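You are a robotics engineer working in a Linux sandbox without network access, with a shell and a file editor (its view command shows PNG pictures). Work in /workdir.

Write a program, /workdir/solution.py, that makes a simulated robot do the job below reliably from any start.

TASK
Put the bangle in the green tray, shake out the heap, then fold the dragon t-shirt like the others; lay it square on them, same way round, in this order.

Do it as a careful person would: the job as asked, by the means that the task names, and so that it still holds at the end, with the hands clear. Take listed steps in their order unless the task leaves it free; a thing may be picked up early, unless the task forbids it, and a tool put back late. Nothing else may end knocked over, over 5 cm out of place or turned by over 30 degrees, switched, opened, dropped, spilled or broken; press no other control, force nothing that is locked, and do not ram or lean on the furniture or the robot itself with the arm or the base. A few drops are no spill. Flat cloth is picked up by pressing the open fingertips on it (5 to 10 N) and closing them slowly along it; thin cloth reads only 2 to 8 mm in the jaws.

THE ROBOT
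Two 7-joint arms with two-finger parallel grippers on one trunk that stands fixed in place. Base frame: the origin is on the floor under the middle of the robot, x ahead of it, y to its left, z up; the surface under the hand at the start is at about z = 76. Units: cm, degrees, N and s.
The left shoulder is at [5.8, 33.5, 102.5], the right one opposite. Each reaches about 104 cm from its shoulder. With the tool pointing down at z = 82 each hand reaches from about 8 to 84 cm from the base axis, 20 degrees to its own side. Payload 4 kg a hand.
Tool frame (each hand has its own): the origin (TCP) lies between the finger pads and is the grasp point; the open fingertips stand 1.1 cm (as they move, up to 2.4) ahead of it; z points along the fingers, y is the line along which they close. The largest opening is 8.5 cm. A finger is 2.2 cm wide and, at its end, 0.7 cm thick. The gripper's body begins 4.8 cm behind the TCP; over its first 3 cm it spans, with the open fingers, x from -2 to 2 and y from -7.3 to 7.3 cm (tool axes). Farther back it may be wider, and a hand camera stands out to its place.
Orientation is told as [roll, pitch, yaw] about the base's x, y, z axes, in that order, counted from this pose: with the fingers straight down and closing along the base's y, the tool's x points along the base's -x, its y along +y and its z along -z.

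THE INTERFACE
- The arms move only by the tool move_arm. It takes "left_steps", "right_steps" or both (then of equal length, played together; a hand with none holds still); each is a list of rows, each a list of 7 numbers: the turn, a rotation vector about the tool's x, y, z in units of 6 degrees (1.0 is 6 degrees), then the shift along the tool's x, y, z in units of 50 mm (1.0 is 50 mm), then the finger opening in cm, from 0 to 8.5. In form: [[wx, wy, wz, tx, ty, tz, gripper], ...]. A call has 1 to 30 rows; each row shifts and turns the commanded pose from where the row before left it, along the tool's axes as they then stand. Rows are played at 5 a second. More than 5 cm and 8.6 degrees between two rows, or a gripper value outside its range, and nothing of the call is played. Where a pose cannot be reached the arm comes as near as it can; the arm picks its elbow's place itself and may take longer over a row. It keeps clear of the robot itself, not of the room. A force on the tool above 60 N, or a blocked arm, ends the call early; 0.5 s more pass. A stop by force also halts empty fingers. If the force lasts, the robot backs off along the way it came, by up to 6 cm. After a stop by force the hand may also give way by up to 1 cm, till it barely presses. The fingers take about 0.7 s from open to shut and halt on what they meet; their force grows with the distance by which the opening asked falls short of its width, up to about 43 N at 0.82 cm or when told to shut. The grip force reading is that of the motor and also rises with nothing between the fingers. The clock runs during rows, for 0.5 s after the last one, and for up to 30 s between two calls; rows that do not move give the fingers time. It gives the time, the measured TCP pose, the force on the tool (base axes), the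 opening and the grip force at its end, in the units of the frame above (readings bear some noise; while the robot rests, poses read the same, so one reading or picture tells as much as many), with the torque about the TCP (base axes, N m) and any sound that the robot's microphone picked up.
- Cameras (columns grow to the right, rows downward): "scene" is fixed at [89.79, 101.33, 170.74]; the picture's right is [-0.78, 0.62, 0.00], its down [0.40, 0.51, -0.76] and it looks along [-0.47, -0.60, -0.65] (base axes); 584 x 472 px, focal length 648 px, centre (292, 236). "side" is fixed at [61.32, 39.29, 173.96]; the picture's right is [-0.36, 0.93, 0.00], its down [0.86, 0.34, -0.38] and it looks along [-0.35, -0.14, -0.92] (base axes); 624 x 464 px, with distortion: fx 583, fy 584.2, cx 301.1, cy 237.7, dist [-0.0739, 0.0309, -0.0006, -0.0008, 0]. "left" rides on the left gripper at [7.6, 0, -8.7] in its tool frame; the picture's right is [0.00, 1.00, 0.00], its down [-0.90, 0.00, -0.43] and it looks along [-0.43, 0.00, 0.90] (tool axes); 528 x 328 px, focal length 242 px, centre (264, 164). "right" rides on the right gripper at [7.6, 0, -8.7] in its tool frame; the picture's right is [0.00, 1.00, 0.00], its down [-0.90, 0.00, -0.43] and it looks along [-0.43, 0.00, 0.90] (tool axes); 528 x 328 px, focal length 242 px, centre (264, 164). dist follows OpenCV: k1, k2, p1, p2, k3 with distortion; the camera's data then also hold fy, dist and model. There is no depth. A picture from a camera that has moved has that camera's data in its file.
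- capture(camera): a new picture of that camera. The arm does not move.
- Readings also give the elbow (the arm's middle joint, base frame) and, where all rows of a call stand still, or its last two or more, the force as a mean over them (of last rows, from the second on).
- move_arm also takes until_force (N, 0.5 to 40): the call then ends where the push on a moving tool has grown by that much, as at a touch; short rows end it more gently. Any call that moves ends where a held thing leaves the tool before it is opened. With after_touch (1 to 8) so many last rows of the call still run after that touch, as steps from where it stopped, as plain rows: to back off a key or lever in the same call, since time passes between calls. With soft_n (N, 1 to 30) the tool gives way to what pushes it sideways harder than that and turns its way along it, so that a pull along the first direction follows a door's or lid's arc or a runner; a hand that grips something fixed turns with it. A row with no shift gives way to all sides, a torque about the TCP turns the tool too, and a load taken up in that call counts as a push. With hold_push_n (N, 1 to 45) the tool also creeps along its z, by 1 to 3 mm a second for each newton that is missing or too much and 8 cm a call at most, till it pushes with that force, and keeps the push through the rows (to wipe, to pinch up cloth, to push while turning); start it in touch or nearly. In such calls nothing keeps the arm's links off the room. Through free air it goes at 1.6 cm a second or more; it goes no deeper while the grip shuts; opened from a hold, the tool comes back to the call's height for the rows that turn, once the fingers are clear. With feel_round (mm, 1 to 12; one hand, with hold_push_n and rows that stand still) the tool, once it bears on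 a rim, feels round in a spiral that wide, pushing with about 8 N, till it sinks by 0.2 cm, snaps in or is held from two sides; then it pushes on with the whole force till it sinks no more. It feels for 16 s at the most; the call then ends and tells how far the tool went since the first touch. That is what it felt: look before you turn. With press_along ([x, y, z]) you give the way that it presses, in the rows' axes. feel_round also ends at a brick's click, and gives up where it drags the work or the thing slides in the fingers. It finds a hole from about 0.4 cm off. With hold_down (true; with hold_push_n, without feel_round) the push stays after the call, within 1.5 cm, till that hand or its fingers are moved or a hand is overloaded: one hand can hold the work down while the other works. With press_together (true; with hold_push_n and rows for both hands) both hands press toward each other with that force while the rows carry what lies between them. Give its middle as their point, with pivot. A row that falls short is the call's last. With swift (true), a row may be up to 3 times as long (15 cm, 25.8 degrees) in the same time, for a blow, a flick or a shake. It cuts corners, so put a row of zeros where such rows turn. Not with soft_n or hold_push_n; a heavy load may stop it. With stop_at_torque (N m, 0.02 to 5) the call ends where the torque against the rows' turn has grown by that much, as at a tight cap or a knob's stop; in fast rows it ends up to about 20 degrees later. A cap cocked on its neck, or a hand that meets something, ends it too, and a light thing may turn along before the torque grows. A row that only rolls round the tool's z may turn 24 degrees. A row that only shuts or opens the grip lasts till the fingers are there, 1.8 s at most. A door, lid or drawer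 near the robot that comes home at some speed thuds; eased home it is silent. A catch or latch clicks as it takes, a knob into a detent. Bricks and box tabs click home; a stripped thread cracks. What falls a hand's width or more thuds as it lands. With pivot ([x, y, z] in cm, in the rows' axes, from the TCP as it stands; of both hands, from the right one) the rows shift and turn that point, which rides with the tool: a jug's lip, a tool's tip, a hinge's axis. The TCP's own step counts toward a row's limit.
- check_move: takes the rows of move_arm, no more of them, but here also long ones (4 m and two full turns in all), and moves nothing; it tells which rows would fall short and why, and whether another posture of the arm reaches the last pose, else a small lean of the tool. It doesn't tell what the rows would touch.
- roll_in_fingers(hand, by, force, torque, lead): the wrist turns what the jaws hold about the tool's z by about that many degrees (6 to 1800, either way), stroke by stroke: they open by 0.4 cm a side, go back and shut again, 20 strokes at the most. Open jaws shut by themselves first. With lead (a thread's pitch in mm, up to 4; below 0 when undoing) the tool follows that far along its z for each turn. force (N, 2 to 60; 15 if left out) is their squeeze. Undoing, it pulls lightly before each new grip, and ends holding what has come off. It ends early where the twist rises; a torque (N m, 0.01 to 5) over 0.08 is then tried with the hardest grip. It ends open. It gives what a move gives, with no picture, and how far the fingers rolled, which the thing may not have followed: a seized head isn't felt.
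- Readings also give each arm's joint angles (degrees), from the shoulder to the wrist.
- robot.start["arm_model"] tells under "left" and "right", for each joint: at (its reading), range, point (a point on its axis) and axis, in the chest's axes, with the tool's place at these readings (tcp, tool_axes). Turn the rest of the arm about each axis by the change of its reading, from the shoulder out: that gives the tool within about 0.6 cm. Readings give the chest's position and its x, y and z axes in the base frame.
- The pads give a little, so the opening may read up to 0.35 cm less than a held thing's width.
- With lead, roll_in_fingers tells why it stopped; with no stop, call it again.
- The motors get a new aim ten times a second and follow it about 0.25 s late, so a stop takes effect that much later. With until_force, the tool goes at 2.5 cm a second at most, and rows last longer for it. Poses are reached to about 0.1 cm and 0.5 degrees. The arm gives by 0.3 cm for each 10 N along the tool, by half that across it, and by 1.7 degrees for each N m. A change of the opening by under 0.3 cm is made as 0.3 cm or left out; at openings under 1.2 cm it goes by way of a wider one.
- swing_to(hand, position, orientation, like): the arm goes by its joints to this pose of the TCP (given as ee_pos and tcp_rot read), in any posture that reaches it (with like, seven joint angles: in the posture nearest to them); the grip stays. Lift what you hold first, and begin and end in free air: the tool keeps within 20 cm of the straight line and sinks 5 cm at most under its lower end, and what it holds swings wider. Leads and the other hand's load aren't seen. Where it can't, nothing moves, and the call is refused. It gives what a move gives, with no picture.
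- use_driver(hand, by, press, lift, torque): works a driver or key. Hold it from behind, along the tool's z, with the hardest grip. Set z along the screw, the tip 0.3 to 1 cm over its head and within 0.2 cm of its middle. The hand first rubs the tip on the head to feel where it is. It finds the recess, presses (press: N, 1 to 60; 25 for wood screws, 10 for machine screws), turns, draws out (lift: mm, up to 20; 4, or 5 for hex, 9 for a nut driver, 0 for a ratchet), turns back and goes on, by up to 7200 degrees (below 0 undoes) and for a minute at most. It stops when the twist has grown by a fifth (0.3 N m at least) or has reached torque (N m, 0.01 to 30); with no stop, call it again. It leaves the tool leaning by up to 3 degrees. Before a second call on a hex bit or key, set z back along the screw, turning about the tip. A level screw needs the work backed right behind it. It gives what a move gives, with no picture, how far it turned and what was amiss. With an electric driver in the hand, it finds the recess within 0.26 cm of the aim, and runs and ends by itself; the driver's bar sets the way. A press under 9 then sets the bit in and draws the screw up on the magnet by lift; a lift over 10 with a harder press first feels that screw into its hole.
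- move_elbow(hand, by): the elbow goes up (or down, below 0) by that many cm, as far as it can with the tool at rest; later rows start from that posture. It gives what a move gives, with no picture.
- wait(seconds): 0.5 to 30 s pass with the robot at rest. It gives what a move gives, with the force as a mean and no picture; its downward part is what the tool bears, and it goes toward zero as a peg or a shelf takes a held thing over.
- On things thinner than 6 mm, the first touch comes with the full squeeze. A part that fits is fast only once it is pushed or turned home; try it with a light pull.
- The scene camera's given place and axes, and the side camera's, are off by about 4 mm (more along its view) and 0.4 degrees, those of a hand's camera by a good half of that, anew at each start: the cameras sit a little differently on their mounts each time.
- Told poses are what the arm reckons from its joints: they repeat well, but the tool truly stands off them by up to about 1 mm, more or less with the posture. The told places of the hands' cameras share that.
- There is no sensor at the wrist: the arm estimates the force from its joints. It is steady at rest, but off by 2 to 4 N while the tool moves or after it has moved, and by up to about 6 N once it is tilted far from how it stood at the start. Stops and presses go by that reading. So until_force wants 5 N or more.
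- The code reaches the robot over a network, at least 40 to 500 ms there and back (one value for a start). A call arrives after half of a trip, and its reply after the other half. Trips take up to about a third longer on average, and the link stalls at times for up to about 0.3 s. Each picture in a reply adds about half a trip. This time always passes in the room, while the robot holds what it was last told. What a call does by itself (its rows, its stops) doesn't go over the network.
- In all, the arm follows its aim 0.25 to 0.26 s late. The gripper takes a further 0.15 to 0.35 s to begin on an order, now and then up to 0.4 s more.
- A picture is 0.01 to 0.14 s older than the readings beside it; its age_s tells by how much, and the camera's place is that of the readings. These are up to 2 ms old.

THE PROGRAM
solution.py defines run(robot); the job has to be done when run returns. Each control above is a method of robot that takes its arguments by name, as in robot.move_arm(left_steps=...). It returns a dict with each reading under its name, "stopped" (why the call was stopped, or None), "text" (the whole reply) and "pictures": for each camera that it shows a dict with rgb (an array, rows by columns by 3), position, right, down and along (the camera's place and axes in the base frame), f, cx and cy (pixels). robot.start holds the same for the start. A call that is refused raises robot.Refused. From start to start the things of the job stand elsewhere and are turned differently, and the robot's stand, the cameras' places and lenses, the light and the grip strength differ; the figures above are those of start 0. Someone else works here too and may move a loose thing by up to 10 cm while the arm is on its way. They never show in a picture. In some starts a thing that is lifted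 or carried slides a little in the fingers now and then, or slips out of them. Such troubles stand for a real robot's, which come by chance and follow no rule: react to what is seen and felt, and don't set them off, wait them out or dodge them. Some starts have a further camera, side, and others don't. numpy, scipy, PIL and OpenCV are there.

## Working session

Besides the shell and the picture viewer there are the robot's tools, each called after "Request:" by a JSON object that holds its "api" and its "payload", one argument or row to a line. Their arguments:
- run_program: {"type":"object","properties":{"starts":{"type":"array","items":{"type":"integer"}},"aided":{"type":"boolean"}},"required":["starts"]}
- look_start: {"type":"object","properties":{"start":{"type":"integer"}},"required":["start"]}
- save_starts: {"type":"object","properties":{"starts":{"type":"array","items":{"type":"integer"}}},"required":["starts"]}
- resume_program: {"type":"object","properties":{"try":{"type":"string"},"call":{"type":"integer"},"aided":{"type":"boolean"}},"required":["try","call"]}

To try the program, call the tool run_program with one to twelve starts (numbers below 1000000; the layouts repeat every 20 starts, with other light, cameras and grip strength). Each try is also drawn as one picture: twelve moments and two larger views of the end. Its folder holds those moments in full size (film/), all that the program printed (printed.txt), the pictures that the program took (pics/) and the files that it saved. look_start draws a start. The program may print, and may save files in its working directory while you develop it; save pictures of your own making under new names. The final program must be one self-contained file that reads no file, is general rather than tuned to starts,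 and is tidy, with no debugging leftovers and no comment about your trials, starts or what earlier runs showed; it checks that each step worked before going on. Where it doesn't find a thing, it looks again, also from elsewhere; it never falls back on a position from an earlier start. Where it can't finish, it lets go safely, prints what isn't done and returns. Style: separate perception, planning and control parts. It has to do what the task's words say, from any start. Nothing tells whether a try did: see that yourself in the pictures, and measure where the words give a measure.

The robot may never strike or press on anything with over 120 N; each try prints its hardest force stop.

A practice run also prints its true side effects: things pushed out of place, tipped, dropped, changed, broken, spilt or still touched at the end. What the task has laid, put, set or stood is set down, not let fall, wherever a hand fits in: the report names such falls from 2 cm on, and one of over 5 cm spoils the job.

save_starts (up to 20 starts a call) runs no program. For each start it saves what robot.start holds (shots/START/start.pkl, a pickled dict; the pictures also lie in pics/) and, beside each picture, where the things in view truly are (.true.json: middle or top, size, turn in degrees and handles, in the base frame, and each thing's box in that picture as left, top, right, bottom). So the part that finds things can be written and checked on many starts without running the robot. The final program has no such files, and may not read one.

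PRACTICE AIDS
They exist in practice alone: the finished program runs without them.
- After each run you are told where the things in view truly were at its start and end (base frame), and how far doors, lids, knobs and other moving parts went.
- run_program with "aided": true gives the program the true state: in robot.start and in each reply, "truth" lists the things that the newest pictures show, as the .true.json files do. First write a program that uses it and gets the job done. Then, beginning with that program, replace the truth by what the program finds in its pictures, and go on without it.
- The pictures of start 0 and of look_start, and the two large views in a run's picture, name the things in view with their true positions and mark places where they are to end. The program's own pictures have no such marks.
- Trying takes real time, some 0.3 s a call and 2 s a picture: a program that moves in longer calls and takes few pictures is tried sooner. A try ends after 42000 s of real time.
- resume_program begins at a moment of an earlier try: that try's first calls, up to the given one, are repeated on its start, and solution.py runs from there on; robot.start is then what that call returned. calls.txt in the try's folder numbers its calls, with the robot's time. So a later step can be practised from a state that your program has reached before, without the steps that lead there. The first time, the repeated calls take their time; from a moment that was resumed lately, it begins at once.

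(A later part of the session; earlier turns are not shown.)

```bash
cd /workdir; cat src/p3_control.py
```

```text
# ------------------------------------------------------------------- control

READING_ZERO = Rotation.from_matrix(np.diag([-1.0, 1.0, -1.0]))
WIDE_OPEN, EMPTY_GAP = 8.5, 0.08
BRAKING = 35.0


class Mishap(Exception):
    """A move or a grip failed in a way that a new try may mend."""


class Arms:
    """Moves the hands by poses of their fingertips."""

    def __init__(self, robot):
        self.robot, self.reading, self.floor = robot, robot.start, None
        self.opening = {hand: min(self.gap(hand), WIDE_OPEN) for hand in HANDS}

    def gap(self, hand):
        return self.reading[f"{hand}_finger_gap"]

    def push(self, hand):
        return self.reading[f"{hand}_force"][2]

    def holds(self, hand):
        return self.opening[hand] == 0 and self.gap(hand) > EMPTY_GAP

    def rotation(self, hand):
        return Rotation.from_euler("xyz", self.reading[f"{hand}_tcp_rot"], degrees=True) * READING_ZERO

    def pose(self, hand):
        fingers = self.rotation(hand).apply([0, 0, 1])
        lean = np.degrees(np.arccos(np.clip(-fingers[2], -1, 1))) * unit(bearing(fingers))
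        yaw = bearing((FINGERS_DOWN * attitude(0, lean).inv() * self.rotation(hand)).apply([1, 0, 0]))
        point = self.reading[f"{hand}_ee_pos"] + TCP_TO_TIP * fingers
        radial = bearing(outward(hand, point))
        return Pose(point, radial + wrap(yaw - radial), lean)

    def picture(self, hand):
        return self.robot.capture(camera=hand)["pictures"][hand]

    def order(self, control, **arguments):
        try:
            self.reading = control(**arguments)
        except self.robot.Refused as refusal:
            raise Mishap(refusal) from None

    def swing(self, hand, pose):
        """Goes to a pose by the joints, into the posture with the elbow up."""
        rotation = attitude(pose.yaw, within_reach(hand, pose.point, pose.lean))
        radial, sign = float(bearing(outward(hand, pose.point))), 1 if hand == "right" else -1
        self.order(self.robot.swing_to, hand=hand, position=(pose.point - rotation.apply([0, 0, TCP_TO_TIP])).tolist(),
                   orientation=(rotation * READING_ZERO).as_euler("xyz", degrees=True).tolist(),
                   like=[sign * radial, 15, 0, 40, 0, 100, sign * (pose.yaw - radial)])

    def elbow_aside(self, hand):
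        """By how many degrees an elbow has wandered to the side."""
        return abs(self.reading[f"{hand}_joint angles"][2])

    def raise_elbow(self, hand):
        with suppress(Mishap):
            self.order(self.robot.move_elbow, hand=hand, by=15)

    def play(self, steps, **options):
        """Plays (fingertip point, rotation, opening) steps, one a row, going on after rows that fall a little short."""
        stride, first = 2.97 if options.get("swift") else 0.99, 0
        count = len(next(iter(steps.values())))
        while first < count:
            rows = {f"{hand}_steps": self.rows(hand, path[first:first + 30], stride) for hand, path in steps.items()}
            self.order(self.robot.move_arm, **rows, **options)
            short = re.search(r"as far as the arm can: rows? (\d+)", self.reading["text"])
            first = min(count, first + (max(1, int(short[1])) if short else 30))
            self.opening.update({hand: path[first - 1][2] for hand, path in steps.items()})
            if self.reading["stopped"]:
                if "until_force" in options:
                    return
                raise Mishap(self.reading["stopped"])
            if any(norm(self.pose(hand).point - path[first - 1][0]) > 4 for hand, path in steps.items()):
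                raise Mishap("a hand fell short")

    def rows(self, hand, path, stride):
        point, rotation, rows = np.array(self.reading[f"{hand}_ee_pos"]), self.rotation(hand), []
        for tip, aim, opening in path:
            turn = (rotation.inv() * aim).as_rotvec(degrees=True)
            shift = rotation.inv().apply(tip - aim.apply([0, 0, TCP_TO_TIP]) - point)
            turn, shift = turn / max(1, norm(turn) / (8.6 * stride)), shift / max(1, norm(shift) / (5 * stride))
            rows.append([*(turn / 6).tolist(), *(shift / 5).tolist(), float(opening)])
            point, rotation = point + rotation.apply(shift), rotation * Rotation.from_rotvec(turn, degrees=True)
        return rows

    def above_floor(self, points, rotations, opening):
        if self.floor is None:
            return points
        gripper = points[..., None, :] + sag(rotations, opening)
        lacking = (lookup(self.floor, gripper) + 0.5 - gripper[..., 2]).max(-1)
        return points + np.multiply.outer(np.maximum(lacking, 0), [0, 0, 1])

    def move(self, routes, opening=None, speed=23.0, **options):
        """Takes hands through equally many poses each, at so many cm a second, and brakes gently."""
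        legs = len(next(iter(routes.values())))
        traces = {hand: trace(hand, [self.pose(hand), *routes.get(hand, [self.pose(hand)] * legs)]) for hand in HANDS}
        keep_apart(traces)
        paths, time = {}, 1e-6
        for hand in routes:
            points, yaws, leans = traces[hand]
            rotations = attitude(yaws, leans)
            points = self.above_floor(points, rotations, self.opening[hand] if opening is None else opening)
            turns = np.degrees((rotations[:-1].inv() * rotations[1:]).magnitude())
            time = np.maximum(time, np.maximum(norm(np.diff(points, axis=0)) / speed, turns / max(40, 1.7 * speed)))
            paths[hand] = points, rotations
        time = np.r_[0, np.cumsum(time)]
        ramp = speed / BRAKING
        lasts = time[-1] + ramp / 2 if time[-1] > ramp / 2 else np.sqrt(2 * ramp * time[-1])
        to_go = np.linspace(lasts, 0, int(np.ceil(5 * lasts)) + 1)[1:]
        beats = time[-1] - np.where(to_go > ramp, to_go - ramp / 2, to_go ** 2 / (2 * ramp))
        self.play({hand: [(np.array([np.interp(beat, time, column) for column in points.T]), rotation,
                           self.opening[hand] if opening is None else opening)
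                          for beat, rotation in zip(beats, Slerp(time, rotations)(beats))]
                   for hand, (points, rotations) in paths.items()}, **({"swift": True} if speed > 24 else {}), **options)

    def set_fingers(self, hands, opening):
        self.play({hand: [(self.pose(hand).point, self.rotation(hand), opening)] for hand in hands})

    def touching(self, hand, point, opening, lift):
        """The step that has the lowest corner of the fingers that far over a point."""
        rotation = self.rotation(hand)
        return point + [0, 0, lift - sag(rotation, opening)[:4, 2].min()], rotation, opening

    def pinch(self, grips, opening=4.5, thickness=0.1):
        """Presses the open fingertips on the cloth and shuts them along it."""
        self.move({hand: [grip.moved(up=14), grip.moved(up=7)] for hand, grip in grips.items()}, opening, speed=40)
        for _ in range(2):
            free = {hand: self.push(hand) for hand in grips}
            self.play({hand: [self.touching(hand, grip.point, opening, thickness + lift) for lift in (4, 1.5, 0.4, -0.2)]
                       for hand, grip in grips.items()})
            lifts = {hand: thickness - 0.2 + np.clip(0.03 * (self.push(hand) - free[hand] - 8), -0.3, 1.5) for hand in grips}
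            self.play({hand: [self.touching(hand, grip.point, share * opening, lifts[hand]) for share in (1, 0.75, 0.5, 0.27, 0)]
                       for hand, grip in grips.items()})
            grips = {hand: grip for hand, grip in grips.items() if not self.holds(hand)}
            if not grips:
                return
            opening, thickness = min(opening + 2, WIDE_OPEN), thickness - 0.2
            self.move({hand: [grip.moved(up=4)] for hand, grip in grips.items()})
            self.set_fingers(grips, opening)
        raise Mishap("the fingers came up empty")

    def check_hold(self, hands):
        if not all(self.holds(hand) for hand in hands):
            raise Mishap("the fingers hold nothing")

    def stretch(self, most):
        """Moves the hands apart to a greatest span, or to a little less than where the cloth pulls; gives the span."""
        between = self.pose("left").point - self.pose("right").point

        def apart(by):
            return {hand: [self.pose(hand).moved(side * by * unit(bearing(between)))] for hand, side in zip(HANDS, (0.5, -0.5))}

        self.move(apart(max(most - norm(between), 1)), speed=2.5, until_force=5.5)
        if self.reading["stopped"]:
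            self.move(apart(-1.5))
        self.check_hold(HANDS)
        return norm(self.pose("left").point - self.pose("right").point)

    def shake(self, hands, heading, angle):
        """Flicks the hands from their wrists, three times."""
        steps = {}
        for hand in hands:
            tip, rotation = self.pose(hand).point, self.rotation(hand)
            flicked = Rotation.from_rotvec([*(angle * unit(heading - 90)), 0], degrees=True) * rotation
            out = tip + flicked.apply([0, 0, WRIST_TO_TIP]) - rotation.apply([0, 0, WRIST_TO_TIP])
            steps[hand] = 3 * (2 * [(out, flicked, 0)] + 2 * [(tip, rotation, 0)])
        self.play(steps, swift=True)
        self.check_hold(hands)

    def release(self, hands, opening=3.5):
        """Opens the fingers and lifts them off."""
        steps = {}
        for hand in hands:
            pose = self.pose(hand)
            tips = pose.point + np.outer((0, 2.5, 6), (0, 0, 1))
            rotations = attitude(np.full(len(tips), pose.yaw), within_reach(hand, tips, pose.lean))
            steps[hand] = [(tip, rotation, opening) for tip, rotation in zip(self.above_floor(tips, rotations, opening), rotations)]
        self.play(steps)
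```

View /workdir/runs/020_start114/film.png

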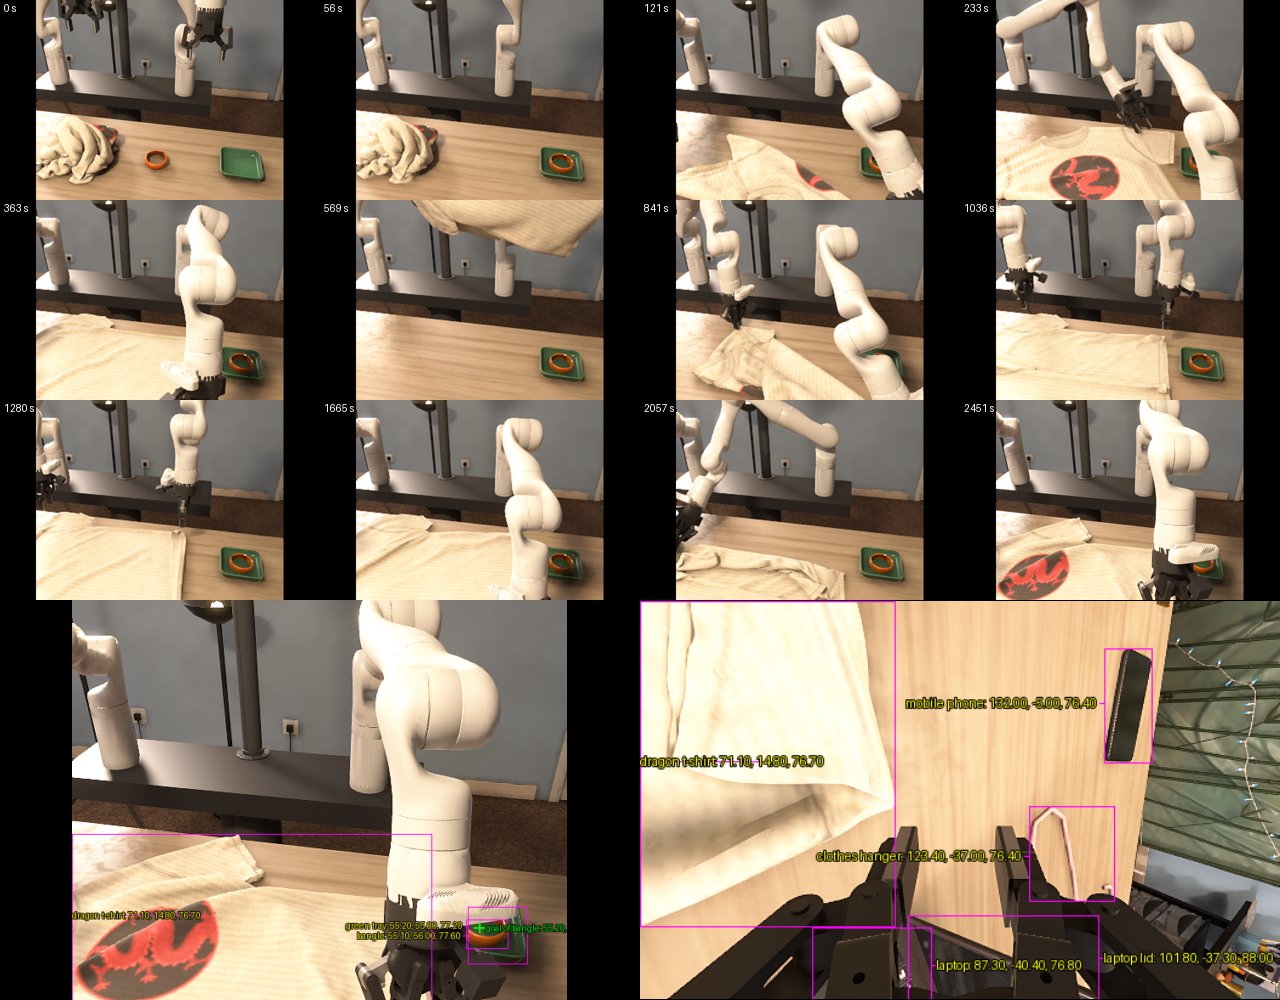

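```bash
cd /workdir; cat src/p1_perception.py | head -420
```

```text
# ---------------------------------------------------------------- perception

CELL, WHITE = 1 / 3, np.log(255 + 8)
ORIGIN = np.array([12.0, -78.0])
GRID = ORIGIN + CELL * np.moveaxis(np.indices((300, 504)), 0, -1)
OPEN_FINGER = np.array([(84, 190), (126, 190), (166, 243), (265, 272), (265, 330), (118, 330), (106, 294), (80, 232)])
SHUT_FINGER = np.array([(0, 183), (26, 183), (42, 202), (52, 244), (96, 242), (232, 330), (0, 330)])


def cells(points):
    """Map places as OpenCV points."""
    return np.round((np.asarray(points)[..., :2] - ORIGIN)[..., ::-1] / CELL).astype(np.int32)


def area(mask):
    return mask.sum() * CELL ** 2


def blur(image, sigma):
    return cv2.GaussianBlur(image.astype(np.float32), (0, 0), sigma / CELL)


def depth(mask):
    """How far each cell lies inside the mask."""
    return CELL * cv2.distanceTransform(mask.astype(np.uint8), cv2.DIST_L2, 5)


def grown(mask, by):
    return depth(~mask) <= by if by > 0 else depth(mask) > -by


def opened(mask, radius):
    return grown(grown(mask, -radius), radius)


def closed(mask, radius):
    return ndimage.binary_fill_holes(grown(grown(mask, radius), -radius) | mask)


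def patches(mask, least):
    """The connected parts of a mask from a given area on, largest first."""
    labels, _ = ndimage.label(mask)
    sizes = np.bincount(labels.ravel()) * CELL ** 2
    return [labels == k for k in np.argsort(-sizes) if k and sizes[k] >= least]


def filled(*polygons):
    mask = np.zeros(GRID.shape[:2], np.uint8)
    for polygon in polygons:
        cv2.fillPoly(mask, [cells(polygon)], 1)
    return mask > 0


def hull(mask):
    return cv2.convexHull(GRID[mask].astype(np.float32))[:, 0].astype(float)


def lookup(image, points):
    index = np.moveaxis((np.asarray(points)[..., :2] - ORIGIN) / CELL, -1, 0)
    values = ndimage.map_coordinates(image, index.reshape(2, -1), order=1, mode="nearest")
    return values.reshape(index.shape[1:])


class TopView:
    """A picture of a hand's camera, redrawn as a map of log colours at one height."""

    def __init__(self, picture, height=TABLE + 0.3, finger=OPEN_FINGER):
        self.height, self.camera = height, np.array(picture["position"])
        rays = np.dstack([GRID, np.full(GRID.shape[:2], height)]) - self.camera
        ahead = np.maximum(rays @ picture["along"], 1e-3)
        pixel = [(picture[centre] + picture["f"] * (rays @ picture[axis]) / ahead).astype(np.float32)
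                 for centre, axis in (("cx", "right"), ("cy", "down"))]
        free = np.ones(picture["rgb"].shape[:2], np.uint8)
        for side in (1, -1):
            cv2.fillPoly(free, [(finger * [side, 1] + [picture["cx"], 0]).astype(np.int32)], 0)
        self.seen = grown(cv2.remap(free, *pixel, cv2.INTER_NEAREST) > 0, -0.7)
        rgb = cv2.remap(np.ascontiguousarray(picture["rgb"]), *pixel, cv2.INTER_LINEAR, borderMode=cv2.BORDER_REPLICATE)
        self.colour = np.log(blur(rgb, 0.25) + 8)
        self.light = self.colour.mean(-1)
        redness = self.colour[..., 0] - self.colour[..., 1]
        wood = self.seen & (self.light > np.median(self.light[self.seen])) & (np.abs(redness - 0.2) < 0.2)
        self.redness = redness - np.median(redness[wood]) if wood.any() else redness - 0.2

    def dark(self):
        return self.seen & (self.light < np.median(self.light[self.seen]) - 0.75)

    def coloured(self):
        return self.seen & (np.abs(self.redness) > 0.25)

    def things(self):
        slope = np.hypot(*np.gradient(blur(self.colour[..., 2], 0.5), CELL))
        return (slope > 0.13) & grown(self.seen, -0.7) | self.dark() | self.coloured()


def find_bangle(picture):
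    """The middle of the orange ring, or None."""
    view = TopView(picture, TABLE + 1.1)
    for patch in patches(opened(closed(view.seen & (view.redness > 0.18), 0.7), 1), 20):
        middle, radius = cv2.minEnclosingCircle(GRID[patch].astype(np.float32))
        round_ = 2.8 < radius < 5.5 and area(patch) > 0.7 * np.pi * radius ** 2
        if round_ and lookup(view.redness, middle) < 0.18:
            return GRID[patch].mean(0)
    return None


def find_held_bangle(picture, tip):
    """The middle of the bangle whose wall is between the fingertips, or None."""
    circle = BANGLE_RADIUS * unit(np.arange(0, 360, 10)).T
    match = np.max([lookup(1.0 * (TopView(picture, tip[2] + up).redness > 0.18), tip[:2] + circle[:, None] + circle).mean(1)
                    for up in (1, 3)], 0)
    return tip[:2] + circle[match.argmax()] if match.max() > 0.35 else None


def find_tray(picture):
    """Corners of the green tray's rim, or None unless all of it shows."""
    view = TopView(picture, TABLE + 2)
    for patch in patches(closed(view.seen & (view.redness < -0.23), 2.5), 40):
        box = cv2.minAreaRect(GRID[patch].astype(np.float32))
        if 9 < min(box[1]) and max(box[1]) < 20 and view.redness[patch].min() < -0.33 and view.seen[grown(patch, 0.5)].all():
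            return cv2.boxPoints(box).astype(float)
    return None


def follow_tray(picture, corners):
    """The tray's corners anew, from a near picture that may show only a part of it or none."""
    view = TopView(picture, TABLE + 2)
    green = view.seen & (view.redness < -0.25)
    wood = view.seen & (np.abs(view.redness) < 0.1) & (view.light > np.median(view.light[view.seen]) - 0.3)
    middle = corners.mean(0)
    body = GRID[filled(corners)][::5] - middle
    places = GRID[norm(GRID - middle) < 12]
    match = lookup(1.0 * green - wood, places[:, None] + body).mean(1) - 0.01 * norm(places - middle)
    return corners - middle + places[match.argmax()] if match.max() > 0.25 and norm(view.camera[:2] - middle) < 14 else corners


@dataclass
class Stack:
    """A folded garment: its middle, the bearing of its collar end and its size."""
    middle: np.ndarray
    heading: float
    length: float
    width: float

    def place(self, along, across):
        """The point that far from the folded end, and to the left of the middle line."""
        return self.middle + (along - self.length / 2) * unit(self.heading) + across * unit(self.heading + 90)

    def locate(self, points):
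        return (points[..., :2] - self.place(0, 0)) @ np.transpose([unit(self.heading), unit(self.heading + 90)])

    def outside(self, points):
        """How far points lie outside its outline."""
        return (np.abs(self.locate(points) - (self.length / 2, 0)) - (self.length / 2, self.width / 2)).max(-1)

    def corners(self):
        return np.array([self.place(a * self.length, b * self.width / 2) for a, b in ((0, 1), (0, -1), (1, -1), (1, 1))])


def box_round(mask, heading):
    """The rectangle round a mask, along its straight edges and nearest to a heading."""
    slope = np.gradient(blur(mask, 1))
    normals = slope[0] + 1j * slope[1]
    heading += wrap(np.angle((normals ** 4).sum(), deg=True) / 4 - heading, 90)
    axes = np.array([unit(heading), unit(heading + 90)])
    low, high = np.percentile(GRID[mask] @ axes.T, (0.1, 99.9), axis=0)
    return Stack((low + high) / 2 @ axes, heading, *(high - low + CELL))


def skyline(mask, origin, heading):
    """For each cm to the left of a line, how far ahead along it a mask reaches."""
    offsets = GRID[mask] - origin
    lefts = np.round(offsets @ unit(heading + 90)).astype(int)
    steps = np.unique(lefts)
    return steps, ndimage.maximum(offsets @ unit(heading), lefts - steps[0], steps - steps[0]) + CELL / 2


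def neck_offset(mask, origin, heading, lefts):
    """How far the neck lies to the left of a line along the shirt, by the outline at so many cm left of the neck."""
    outline = skyline(mask, origin, heading)

    def misfit(middle):
        rest = np.interp(middle + lefts, *outline) - np.interp(np.abs(lefts), *NECKLINE)
        return np.abs(rest - np.polyval(np.polyfit(lefts, rest, 1), lefts)).mean() + 0.015 * abs(middle)

    return min(np.arange(-5, 5.1, 0.25), key=misfit)


def straight_edge(mask, origin, outward, half):
    """The ends, right one first, of the mask's edge that lies ahead of a point, and how far it bulges at most."""
    lefts, reach = skyline(mask, origin, outward)
    near = np.abs(lefts) <= half
    line = stats.theilslopes(reach[near], lefts[near], method="joint")[:2]
    ends = [origin + left * unit(outward + 90) + np.polyval(line, left) * unit(outward) for left in (-half, half)]
    return np.array(ends), (reach - np.polyval(line, lefts))[near].max()


def find_pile(picture, near):
    """The pile of coloured garments that lies nearest to a place, or None; its collar is told by the seams."""
    view = TopView(picture, PILE_TOP - 0.5)
    least = 0.2
    for _ in range(2):
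        found = patches(opened(closed(view.seen & (view.redness > least), 0.4), 1.5), 400)
        if not found:
            return None
        mask = min(found, key=lambda patch: norm(GRID[patch].mean(0) - near))
        least = 0.6 * np.median(view.redness[mask])
    seams = (blur(view.light, 1) - view.light)[grown(mask, -2.5)]
    collar = np.median(GRID[grown(mask, -2.5)][seams > np.percentile(seams, 98)], 0)
    top = box_round(mask, bearing(collar - GRID[mask].mean(0)))
    return Stack(top.middle, top.heading, *(PILE_BULGE + (top.length, top.width)))


def patched(colour, known):
    """A colour map in which the unknown cells are filled in from the known ones."""
    small = cv2.resize(np.dstack([colour, np.ones(known.shape)]) * known[..., None], None, fx=1 / 6, fy=1 / 6,
                       interpolation=cv2.INTER_AREA)
    spread = sum(weight * cv2.GaussianBlur(small, (0, 0), sigma) for weight, sigma in ((1, 1.5), (0.02, 4), (1e-4, 16)))
    guess = cv2.resize(spread[..., :3] / (spread[..., 3:] + 1e-15), known.shape[::-1])
    return np.where(known[..., None], colour, guess)


@dataclass
class Sight:
    """Masks of the shirt, of its print, of all that a camera saw and of the shadow lines along its layers."""
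    cloth: np.ndarray
    ink: np.ndarray
    seen: np.ndarray
    lines: np.ndarray = False

    def inside(self, point, by=1.3):
        """The nearest point that lies well on the cloth."""
        points = GRID[grown(self.cloth, -by)]
        return points[norm(points - point).argmin()]

    def end(self, heading):
        """A point just inside the cloth's farthest end in a direction."""
        points = GRID[self.cloth]
        return self.inside(points[(points @ unit(heading)).argmax()])

    def tips(self, near):
        """Points just inside the corners of the cloth's outline, the nearest to a place first."""
        corners = cv2.approxPolyDP(hull(self.cloth).astype(np.float32), 3, True)[:, 0]
        return [self.inside(corner) for corner in corners[np.argsort(norm(corners - near))]]

    def extent(self):
        corners = hull(self.cloth)
        return norm(corners[:, None] - corners).max()

    def armpit(self):
        """The deepest notch in the cloth's outline."""
        return GRID[~self.cloth][depth(filled(hull(self.cloth)))[~self.cloth].argmax()]

    def box(self, heading):
        return box_round(opened(self.cloth, 2), heading)


class Backdrop:
    """How the table looks from one place without the shirt, which lies within `hidden` in this view."""

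    def __init__(self, view, edge, hidden):
        self.view = view
        on_top = GRID[..., 0] > edge + 1.7
        self.taken = closed(view.things() & on_top, 1) & ~hidden
        self.fixed = grown(self.taken, 1) | (GRID[..., 0] < edge)
        self.wood = view.seen & on_top & ~self.fixed & ~hidden
        self.bare = patched(view.colour, self.wood)
        glare = np.maximum(blur(self.bare[..., 2], 2) - np.median(self.bare[self.wood, 2]), 0)
        self.weight = np.exp(-10 * glare) / (20 ** 2 + norm(GRID - view.camera[:2]) ** 2) ** 2

    def votes(self, picture):
        """Weighted votes of a later picture from the same place: seen, pale cloth, dark, and dark red."""
        view = TopView(picture, self.view.height)
        both = view.seen & self.view.seen
        change = view.colour - self.view.colour
        counts, bins = np.histogram(change[both & self.wood][:, 2], 100, (-1, 1))
        gain = np.median(change[both & self.wood & (np.abs(change[..., 2] - bins[counts.argmax()] - 0.01) < 0.04)], 0)
        same = self.fixed & (np.abs(change - gain).max(-1) < 0.25)
        red, green, blue = np.moveaxis(view.colour - np.minimum(self.bare + gain, WHITE), -1, 0)
        red = np.where(view.colour[..., 0] > WHITE - 0.02, np.maximum(red, 3 * green - 2 * blue), red)
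        pale = np.clip(blue / 0.4, -0.2, 1.2) * 0.4 + np.clip((blue - red) / 0.2, -0.5, 1.2) * 0.3 \
            + np.clip((green - red) / 0.1, -0.5, 1.2) * 0.3
        dark = ~same & (green < -0.2)
        weight = self.weight * np.exp(-20 * np.maximum(self.bare[..., 0] + gain[0] - WHITE, 0))
        return both * weight * np.array([both, pale * (~same & (green > -0.5)), dark, dark & (red - green > 0.2)])


def find_shirt(backdrops, pictures, without_ink):
    """Masks of the shirt and of its print; the print is not looked for in `without_ink`."""
    votes = sum(backdrop.votes(picture) for backdrop, picture in zip(backdrops, pictures))
    pale, dark, red = votes[1:] / (votes[0] + 1e-20)
    cloth = opened(pale > 0.36, 0.6)
    ink = (dark > 0.5) & grown(opened((red > 0.5) & ~without_ink, 0.3), 4) & grown(cloth, PRINT_RADIUS + 1) & ~without_ink
    found = patches(closed(cloth | ink, 1.5), 100)
    if not found:
        raise GiveUp("the shirt is not to be seen")
    return Sight(found[0], ink & found[0], votes[0] > 0)


def paler(colour, wood, least):
    """Where log colours are paler than at the places that show wood."""
    change = colour - np.median(colour[wood], 0)
    return (change[..., 2] > least[0]) & (change @ (-0.8, 0.4, 0.6) > least[1])


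def wood_round(view, stack):
    ring = view.seen & (np.abs(stack.outside(GRID) - 8) < 4) & (np.abs(view.redness) < 0.08)
    return ring & (view.light > np.percentile(view.light[view.seen], 60) - 0.3)


def cloth_at(mask, stack):
    """The parts of a mask that lie largely within a stack's outline."""
    outside = stack.outside(GRID)
    parts = [patch for patch in patches(opened(mask & (outside < 9), 0.6), 5) if (outside[patch] < 0).mean() > 0.3]
    return mask & np.any(parts, 0)


def find_on_pile(before, after, pile):
    """The shirt on the pile, from pictures taken at one place before and after it was laid there; or None."""
    before, view = (TopView(picture, PILE_TOP + 1.3) for picture in (before, after))
    wood = wood_round(view, pile)
    pale = cloth_at(view.seen & paler(view.colour, wood, (-0.15, 0.04)) & paler(view.colour - before.colour, wood, (0.1, -1)), pile)
    if area(pale) < 200:
        return None
    ink = opened(filled(hull(pale)) & view.seen & (view.colour[..., 1] < np.median(view.colour[pale, 1]) - 0.4), 1)
    cloth, lines = closed(pale | ink, 2), ndimage.black_tophat(view.colour[..., 2], (5, 1)) > 0.1
    return Sight(cloth, ink, view.seen, lines & grown(cloth, -1) & ~grown(ink, 1))


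def follow_pile(picture, pile):
    """The pile's top garment anew, by what shows of it beyond the folded end of the shirt on it."""
    view = TopView(picture, PILE_TOP - 0.5)
    shows = opened(view.seen & (view.redness > 0.3) & (pile.outside(GRID) < 9), 0.6)
    dragged = (PILE_BULGE[0] / 2 - pile.locate(GRID[shows])[:, 0]).max(initial=0)
    return replace(pile, middle=pile.middle - dragged * unit(pile.heading))


def find_hem(picture, lower):
    """The corners of the hem, left one first, seen by a hand that holds the upper part up over the `lower` one; or None."""
    view = TopView(picture, TABLE + 0.8, SHUT_FINGER)
    cloth = closed(cloth_at(view.seen & paler(view.colour, wood_round(view, lower), (0, 0.08)), lower), 2)
    if area(cloth) < 250:
        return None
    ends, _ = straight_edge(cloth, GRID[cloth].mean(0), lower.heading, 8)
    left = bearing(ends[1] - ends[0])
    offsets = GRID[cloth] - ends.mean(0)
    reach = np.percentile(offsets[offsets @ unit(left - 90) > -7] @ unit(left), (99, 1))
    return ends.mean(0) + np.outer(reach, unit(left)) if -9 < reach[0] - reach[1] - lower.width < 5 else None


class Table:
    """What is where on the table at the start."""

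    def __init__(self, pictures):
        views = [TopView(picture) for picture in pictures]
        self.edge = self.near_edge(views)
        self.top = (GRID[..., 0] > self.edge) & closed(np.any([view.seen for view in views], 0), 3)
        self.heap = self.find_heap(views)
        self.backdrops = [Backdrop(view, self.edge, grown(self.heap, 5)) for view in views]
        things = np.any([backdrop.taken for backdrop in self.backdrops], 0)
        bulky = opened(closed(np.any([view.dark() for view in views], 0) & things, 1), 4)
        for patch in patches(bulky, 250):
            things |= closed(things & grown(patch, 18), 7)
        things = opened(closed(things, 0.5), 1.2)
        self.taken = things & np.any(patches(things, 20), 0)

    @staticmethod
    def near_edge(views):
        light = np.ma.concatenate([np.ma.array(np.diff(blur(view.light, 0.4), axis=0), mask=~view.seen[:-1])
                                   for view in views], 1)
        step = np.ma.median(light, 1).filled(0)[:int(40 / CELL)]
        return ORIGIN[0] + CELL * (np.flatnonzero(step > 0.6 * step.max())[-1] - 0.5)

    def find_heap(self, views):
        things = np.any([view.things() for view in views], 0) & (GRID[..., 0] > self.edge + 1.7)
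        coloured = np.any([view.coloured() for view in views], 0)
        bright = np.any([view.seen & (view.light > np.median(view.light[view.seen])) for view in views], 0)
        rumpled = closed(things & ~grown(opened(closed(coloured, 0.5), 3), 3), 2)
        found = [patch for patch in patches(opened(rumpled, 3), 200) if bright[patch].mean() > 0.35]
        if not found:
            raise GiveUp("no heap is to be seen")
        return filled(hull(min(found, key=lambda patch: norm(GRID[patch].mean(0)))))

    def shirt(self, pictures):
        """The shirt, from pictures taken where the first ones were."""
        return find_shirt(self.backdrops, pictures, grown(self.taken, 1) | ~self.top)


def cut(polygon, normal, offset):
    """The part of a polygon on the inner side of a line."""
    beyond = polygon @ normal - offset
    following = np.roll(polygon, -1, 0)
    crosses = beyond * np.roll(beyond, -1) < 0
    share = beyond / np.where(crosses, beyond - np.roll(beyond, -1), 1)
    points = np.stack([polygon, polygon + share[:, None] * (following - polygon)], 1)
    return points[np.stack([beyond <= 0, crosses], 1)]


def mirrored(points, normal, offset):
    return points - 2 * (points @ normal - offset)[..., None] * normal


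@dataclass
class Shirt:
    """A flat shirt with one straight fold: what lies beyond `crease` in the direction `flap` is turned over.

    `hem` is the middle of the hem, `heading` the bearing of the collar; u runs to the left of it."""
    hem: np.ndarray
    heading: float
    flap: float = 0.0
    crease: float = 99.0
    misfit: float = 0.0
    face_up: bool = False

    def place(self, points):
        return self.hem + np.asarray(points) @ np.array([unit(self.heading + 90), unit(self.heading)])

    def beyond(self, point):
        return np.asarray(point) @ unit(self.flap) - self.crease
```

```bash
cd /workdir; cat src/p1_perception.py | tail -n +421; cat dev/nh.py dev/n_onpile.py dev/ed.py dev/build.sh dev/hooks.py
```

```text
    def parts(self, polygon=OUTLINE):
        """Where the main part of a shape on the shirt lies, and where its turned part."""
        normal = unit(self.flap)
        turned = mirrored(cut(polygon, -normal, -self.crease), normal, self.crease)
        return self.place(cut(polygon, normal, self.crease)), self.place(turned)

    def print_parts(self):
        return self.parts(PRINT_PLACE + PRINT_RADIUS * unit(np.arange(0, 360, 20)).T)


class ShirtFit:
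    """Fits the outline of a once folded shirt to what is seen."""
    MIDDLE = np.array([0, 33.0])

    def __init__(self, sight):
        self.sight, self.places = sight, GRID[1::3, 1::3].copy()
        self.cloth, self.ink, self.seen = (cv2.resize(mask.astype(np.float32), None, fx=CELL, fy=CELL, interpolation=cv2.INTER_AREA)
                                           for mask in (sight.cloth, sight.ink, sight.seen))

    def shirt(self, values):
        x, y, heading, flap, crease = values
        shirt = Shirt(np.zeros(2), heading, flap, crease + self.MIDDLE @ unit(flap))
        shirt.hem = np.array([x, y]) - shirt.place(self.MIDDLE)
        return shirt

    def drawn(self, polygons):
        image = np.zeros(self.sight.cloth.shape, np.uint8)
        for polygon in filter(len, polygons):
            cv2.fillPoly(image, [cells(polygon)], 255)
        return cv2.resize(image, self.cloth.shape[::-1], interpolation=cv2.INTER_AREA) * np.float32(1 / 255)

    def misfit(self, values):
        shirt = self.shirt(values)
        surplus = (self.drawn(shirt.parts()) - self.cloth) * self.seen
        inward = shirt.crease - (self.places - shirt.hem) @ unit(shirt.heading + 90 - shirt.flap)
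        wrong = (np.abs(surplus) * np.where((surplus > 0) & (inward < 10), 0.4, 1)).sum()
        if self.ink.any():
            wrong += 2 * (self.ink * (1 - self.drawn(shirt.print_parts()))).sum()
        return wrong / self.cloth.sum()

    def guesses(self):
        """Each way to fold the shirt, laid with its crease along each long side of the cloth."""
        corners = cv2.approxPolyDP(hull(self.sight.cloth).astype(np.float32), 2, True)[:, 0]
        sides = np.roll(corners, -1, 0) - corners
        outward = [bearing(side) - 90 for side in sides[np.argsort(-norm(sides))[:3]]]
        middle, stage = GRID[self.sight.cloth].mean(0), GRID.mean((0, 1))
        for flap in range(0, 360, 10):
            for crease in (0, 4, 8, 12, 16, 21, 26, 36):
                moments = cv2.moments(self.drawn(self.shirt([*stage, 0, flap, crease]).parts()))
                offset = ORIGIN + CELL + np.array([moments["m01"], moments["m10"]]) / moments["m00"] - stage
                for side in outward:
                    heading = side - 90 + flap
                    yield np.array([*(middle - norm(offset) * unit(bearing(offset) + heading)), heading, flap, crease])

    def refined(self, guess):
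        simplex = guess + np.vstack([np.zeros(5), np.diag([2, 2, 5, 7, 2])])
        return optimize.minimize(self.misfit, guess, method="Nelder-Mead",
                                 options={"initial_simplex": simplex, "xatol": 0.2, "fatol": 1e-3, "maxfev": 250})

    def shows_front(self, shirt):
        """Whether the main part lies face up, by where the print shows."""
        main, turned = (self.drawn([part]) for part in shirt.print_parts())
        covered = self.drawn(shirt.parts()[1:])
        expected = [(False, 0 * main), (False, turned), (True, main), (True, main * (1 - covered))]
        return min(expected, key=lambda case: np.maximum(case[1] - self.ink, 6 * (self.ink - case[1])).sum())[0]

    def best(self):
        unlike = []
        for guess in sorted(self.guesses(), key=self.misfit):
            if len(unlike) < 14 and all(np.abs(wrap(guess[2:4] - other[2:4])).max() > 15 for other in unlike):
                unlike.append(guess)
        fits = [self.refined(guess) for guess in unlike]
        fit = self.refined(min(fits, key=lambda fit: fit.fun).x)
        shirt = self.shirt(fit.x)
        shirt.misfit, shirt.face_up = fit.fun, self.shows_front(shirt)
        return shirt
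"""helpers for runs without hooks"""
from w12 import *
def npics(d):
    out={}
    for f in sorted(glob.glob(d+'/pics/*.json'),key=lambda f:int(os.path.basename(f).split('_')[0])):
        n,cam=os.path.basename(f)[:-5].split('_')[:2]; n=int(n)
        if n and 'true' not in f: out[n]=dict(json.load(open(f)),cam=cam,file=f[:-4]+'png')
    return out
def full(p): return dict(p,rgb=cv2.imread(p['file'])[...,::-1].copy())
def nlooks(A): return {n+1:[A[n+1],A[n]] for n in A if A[n]['cam']=='right' and S.norm(np.array(A[n]['position'])-(56,-7,145))<3 and n+1 in A}
def pilepics(A): return {n:p for n,p in A.items() if p['cam']=='right' and p['position'][1]<-20 and 125<p['position'][2]<140}
def nworld(d):
    A=npics(d); L=nlooks(A); T=S.Table([full(p) for p in L[min(L)]]); PP=pilepics(A); first=[p for n,p in PP.items() if n<sorted(L)[1]][-1]
    T.pile=S.find_pile(full(first),np.array(first['position'][:2]))
    T.tray=next(t for t in (S.find_tray(full(A[n])) for n in sorted(A,reverse=True) if n<min(L)-1) if t is not None)
    T.taken|=S.grown(S.filled(T.pile.corners(),T.tray),1)
    return A,L,T
"""n_onpile.py RUN COLS starts"""
from nh import *
ims=[];lab=[]; K=int(os.environ.get('K',11))
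for s,d in runs(sys.argv[1],sys.argv[3:]):
    PP=pilepics(npics(d)); before=None; res=[]
    for n,p in PP.items():
        p=full(p); g=before and S.find_on_pile(before,p,pile)
        if not g or S.area(g.ink)<100:
            q=S.find_pile(p,np.array(p['position'][:2]))
            if q: before,pile=p,q
            continue
        im,to=framed([p],pile.middle,pile.heading,(-20,20),(-23,23),K,81.3,False); loc=lambda q:to((pile.locate(q)-(pile.length/2,0))[...,::-1])
        cv2.polylines(im,[loc(pile.corners())],True,(255,0,0),1); f=S.follow_pile(p,pile)
        print(s,n,'pile %.1fx%.1f'%(pile.length,pile.width),*[f'{k} {v:.1f}' for k,v in S.flaws(g,pile).items()],'-> %.2f'%S.untidiness(g,pile),'drag %.1f %.2f'%(S.norm(f.middle-pile.middle),S.untidiness(g,f)))
        res.append((im,f'{s}:{n}'))
    for im,l in res[-1:] if os.environ.get('LAST') else res: ims.append(im); lab.append(l)
mont(ims,int(sys.argv[2]),'/workdir/tmp/m.png',None,lab)
P0,P1,P2,P3,P4=['/workdir/src/'+n for n in ('p0_head.py','p1_perception.py','p2_planning.py','p3_control.py','p4_job.py')]
def sub(path, old, new, n=1):
    s=open(path).read(); assert s.count(old)>=1,(path,old[:60]); open(path,'w').write(s.replace(old,new) if n==0 else s.replace(old,new,n))
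def between(path, a, b, new):
    s=open(path).read(); i=s.index(a); j=s.index(b,i) if b else len(s); open(path,'w').write(s[:i]+new+s[j:])
#!/bin/sh
cd /workdir; if [ "$1" = final ]; then cat src/p*.py > solution.py; else cat src/p*.py dev/hooks.py $1 > solution.py; fi; python3 -c "import ast;ast.parse(open('solution.py').read())"; wc -l solution.py


# ======== DEV HOOKS (not part of the final program)
import json as _json, time as _time, sys as _sys, traceback as _tb
CAP = 240 * 60
class _Cut(BaseException): pass
def _L(*a):
    with open('log.txt', 'a') as f: print(*a, file=f)
def _tag():
    f = _sys._getframe(2); names = []
    while f:
        if type(f.f_locals.get('self')).__name__ in ('Job', 'Arms') and f.f_code.co_name not in ('play', 'order', 'picture', 'move', 'fold_shirt', 'look', 'look_from', '<genexpr>', 'see_shirt', 'see_stack', '<listcomp>'): names.append(f.f_code.co_name)
        f = f.f_back
    return '.'.join(names[::-1])
class _Robot:
    def __init__(s, r): s.r = r; s.start = r.start; s.Refused = r.Refused; s.t0 = _time.time(); s.n = 0; s.meta = {}; s.t = 0; s.t1 = None; s.last = {}
    def note(s, r, tag, n=''):
        s.n += 1; s.last = r; dt = r['time_s'] - s.t; s.t = r['time_s']
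        _L(f"{s.n} [{_time.time()-s.t0:.0f}] t={s.t:.1f} +{dt:.1f} {tag} {n}", *[f"{h[0]}{np.round(r[h+'_ee_pos'],1).tolist()} F{np.round(r[h+'_force']).astype(int).tolist()} g{r[h+'_finger_gap']} q{np.round(r[h+'_joint angles']).astype(int).tolist()}".replace(', ', ',') for h in HANDS], r['stopped'] or '', *[l for l in r['text'].split('\n') if not l.startswith(('left_', 'right_', 'time_s', 'chest')) and 'allow a turn' not in l])
        return r
    def move_arm(s, **k):
        tag = _tag()
        if tag == 'stack_up.undo' and _time.time() - s.t0 > CAP - 600: raise _Cut()
        r = s.note(s.r.move_arm(**k), tag, len(k.get('left_steps') or k.get('right_steps')))
        if tag.endswith(EXTRA):
            for cam in ('scene', 'left', 'right'): s.save(cam, 'x.' + tag)
        return r
    def swing_to(s, **k): return s.note(s.r.swing_to(**k), _tag())
    def move_elbow(s, **k): return s.note(s.r.move_elbow(**k), _tag())
    def wait(s, **k): return s.note(s.r.wait(**k), _tag())
    def __getattr__(s, n): return getattr(s.r, n)
    def save(s, cam, tag):
        r = s.r.capture(camera=cam); s.n += 1
        _L(f"{s.n} cap {cam} {tag}", *[(t['own_corners'], t['lies_open']) for t in r.get('truth', []) if 'dragon' in t['name'] and cam == 'right'])
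        p = dict(r['pictures'][cam]); cv2.imwrite(f'c{s.n:03d}_{cam}_{tag}.png', p.pop('rgb')[..., ::-1])
        s.meta[s.n] = dict(cam=cam, tag=tag, pic=p, truth=r.get('truth'), t=s.t)
        _json.dump(s.meta, open('meta.json', 'w'), default=lambda a: a.tolist()); return r
    def capture(s, camera):
        tag = _tag(); r = s.save(camera, tag)
        if tag == 'open_out' and camera == 'left' and _time.time() - s.t0 > CAP: raise _Cut()
        return r
EXTRA = ('carry',)
def _logged(owner, name):
    f = getattr(owner, name) if owner else globals()[name]
    def g(*a, **k):
        r = f(*a, **k)
        with np.printoptions(precision=1, suppress=True, legacy='1.25'): _L('  >', name, ' '.join(str({k: round(float(v), 1) for k, v in r.items()} if name == 'flaws' else r).split())[:400])
        return r
    setattr(owner, name, g) if owner else globals().__setitem__(name, g)
for _o, _n in ((ShirtFit, 'best'), (Room, 'best_frame')): _logged(_o, _n)
for _n in 'side_holds box_round flaws untidiness far_crease near_crease find_pile find_bangle follow_tray find_hem over_hem tray_return'.split(): _logged(None, _n)
Mishap.__init__ = lambda s, *a: (_L('  ! Mishap', *a), Exception.__init__(s, *a))[1]
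_run = run
def run(robot):
    try: _run(_Robot(robot))
    except _Cut: print('cut')
    except Exception: _L(_tb.format_exc()); print(_tb.format_exc()[-300:])
```

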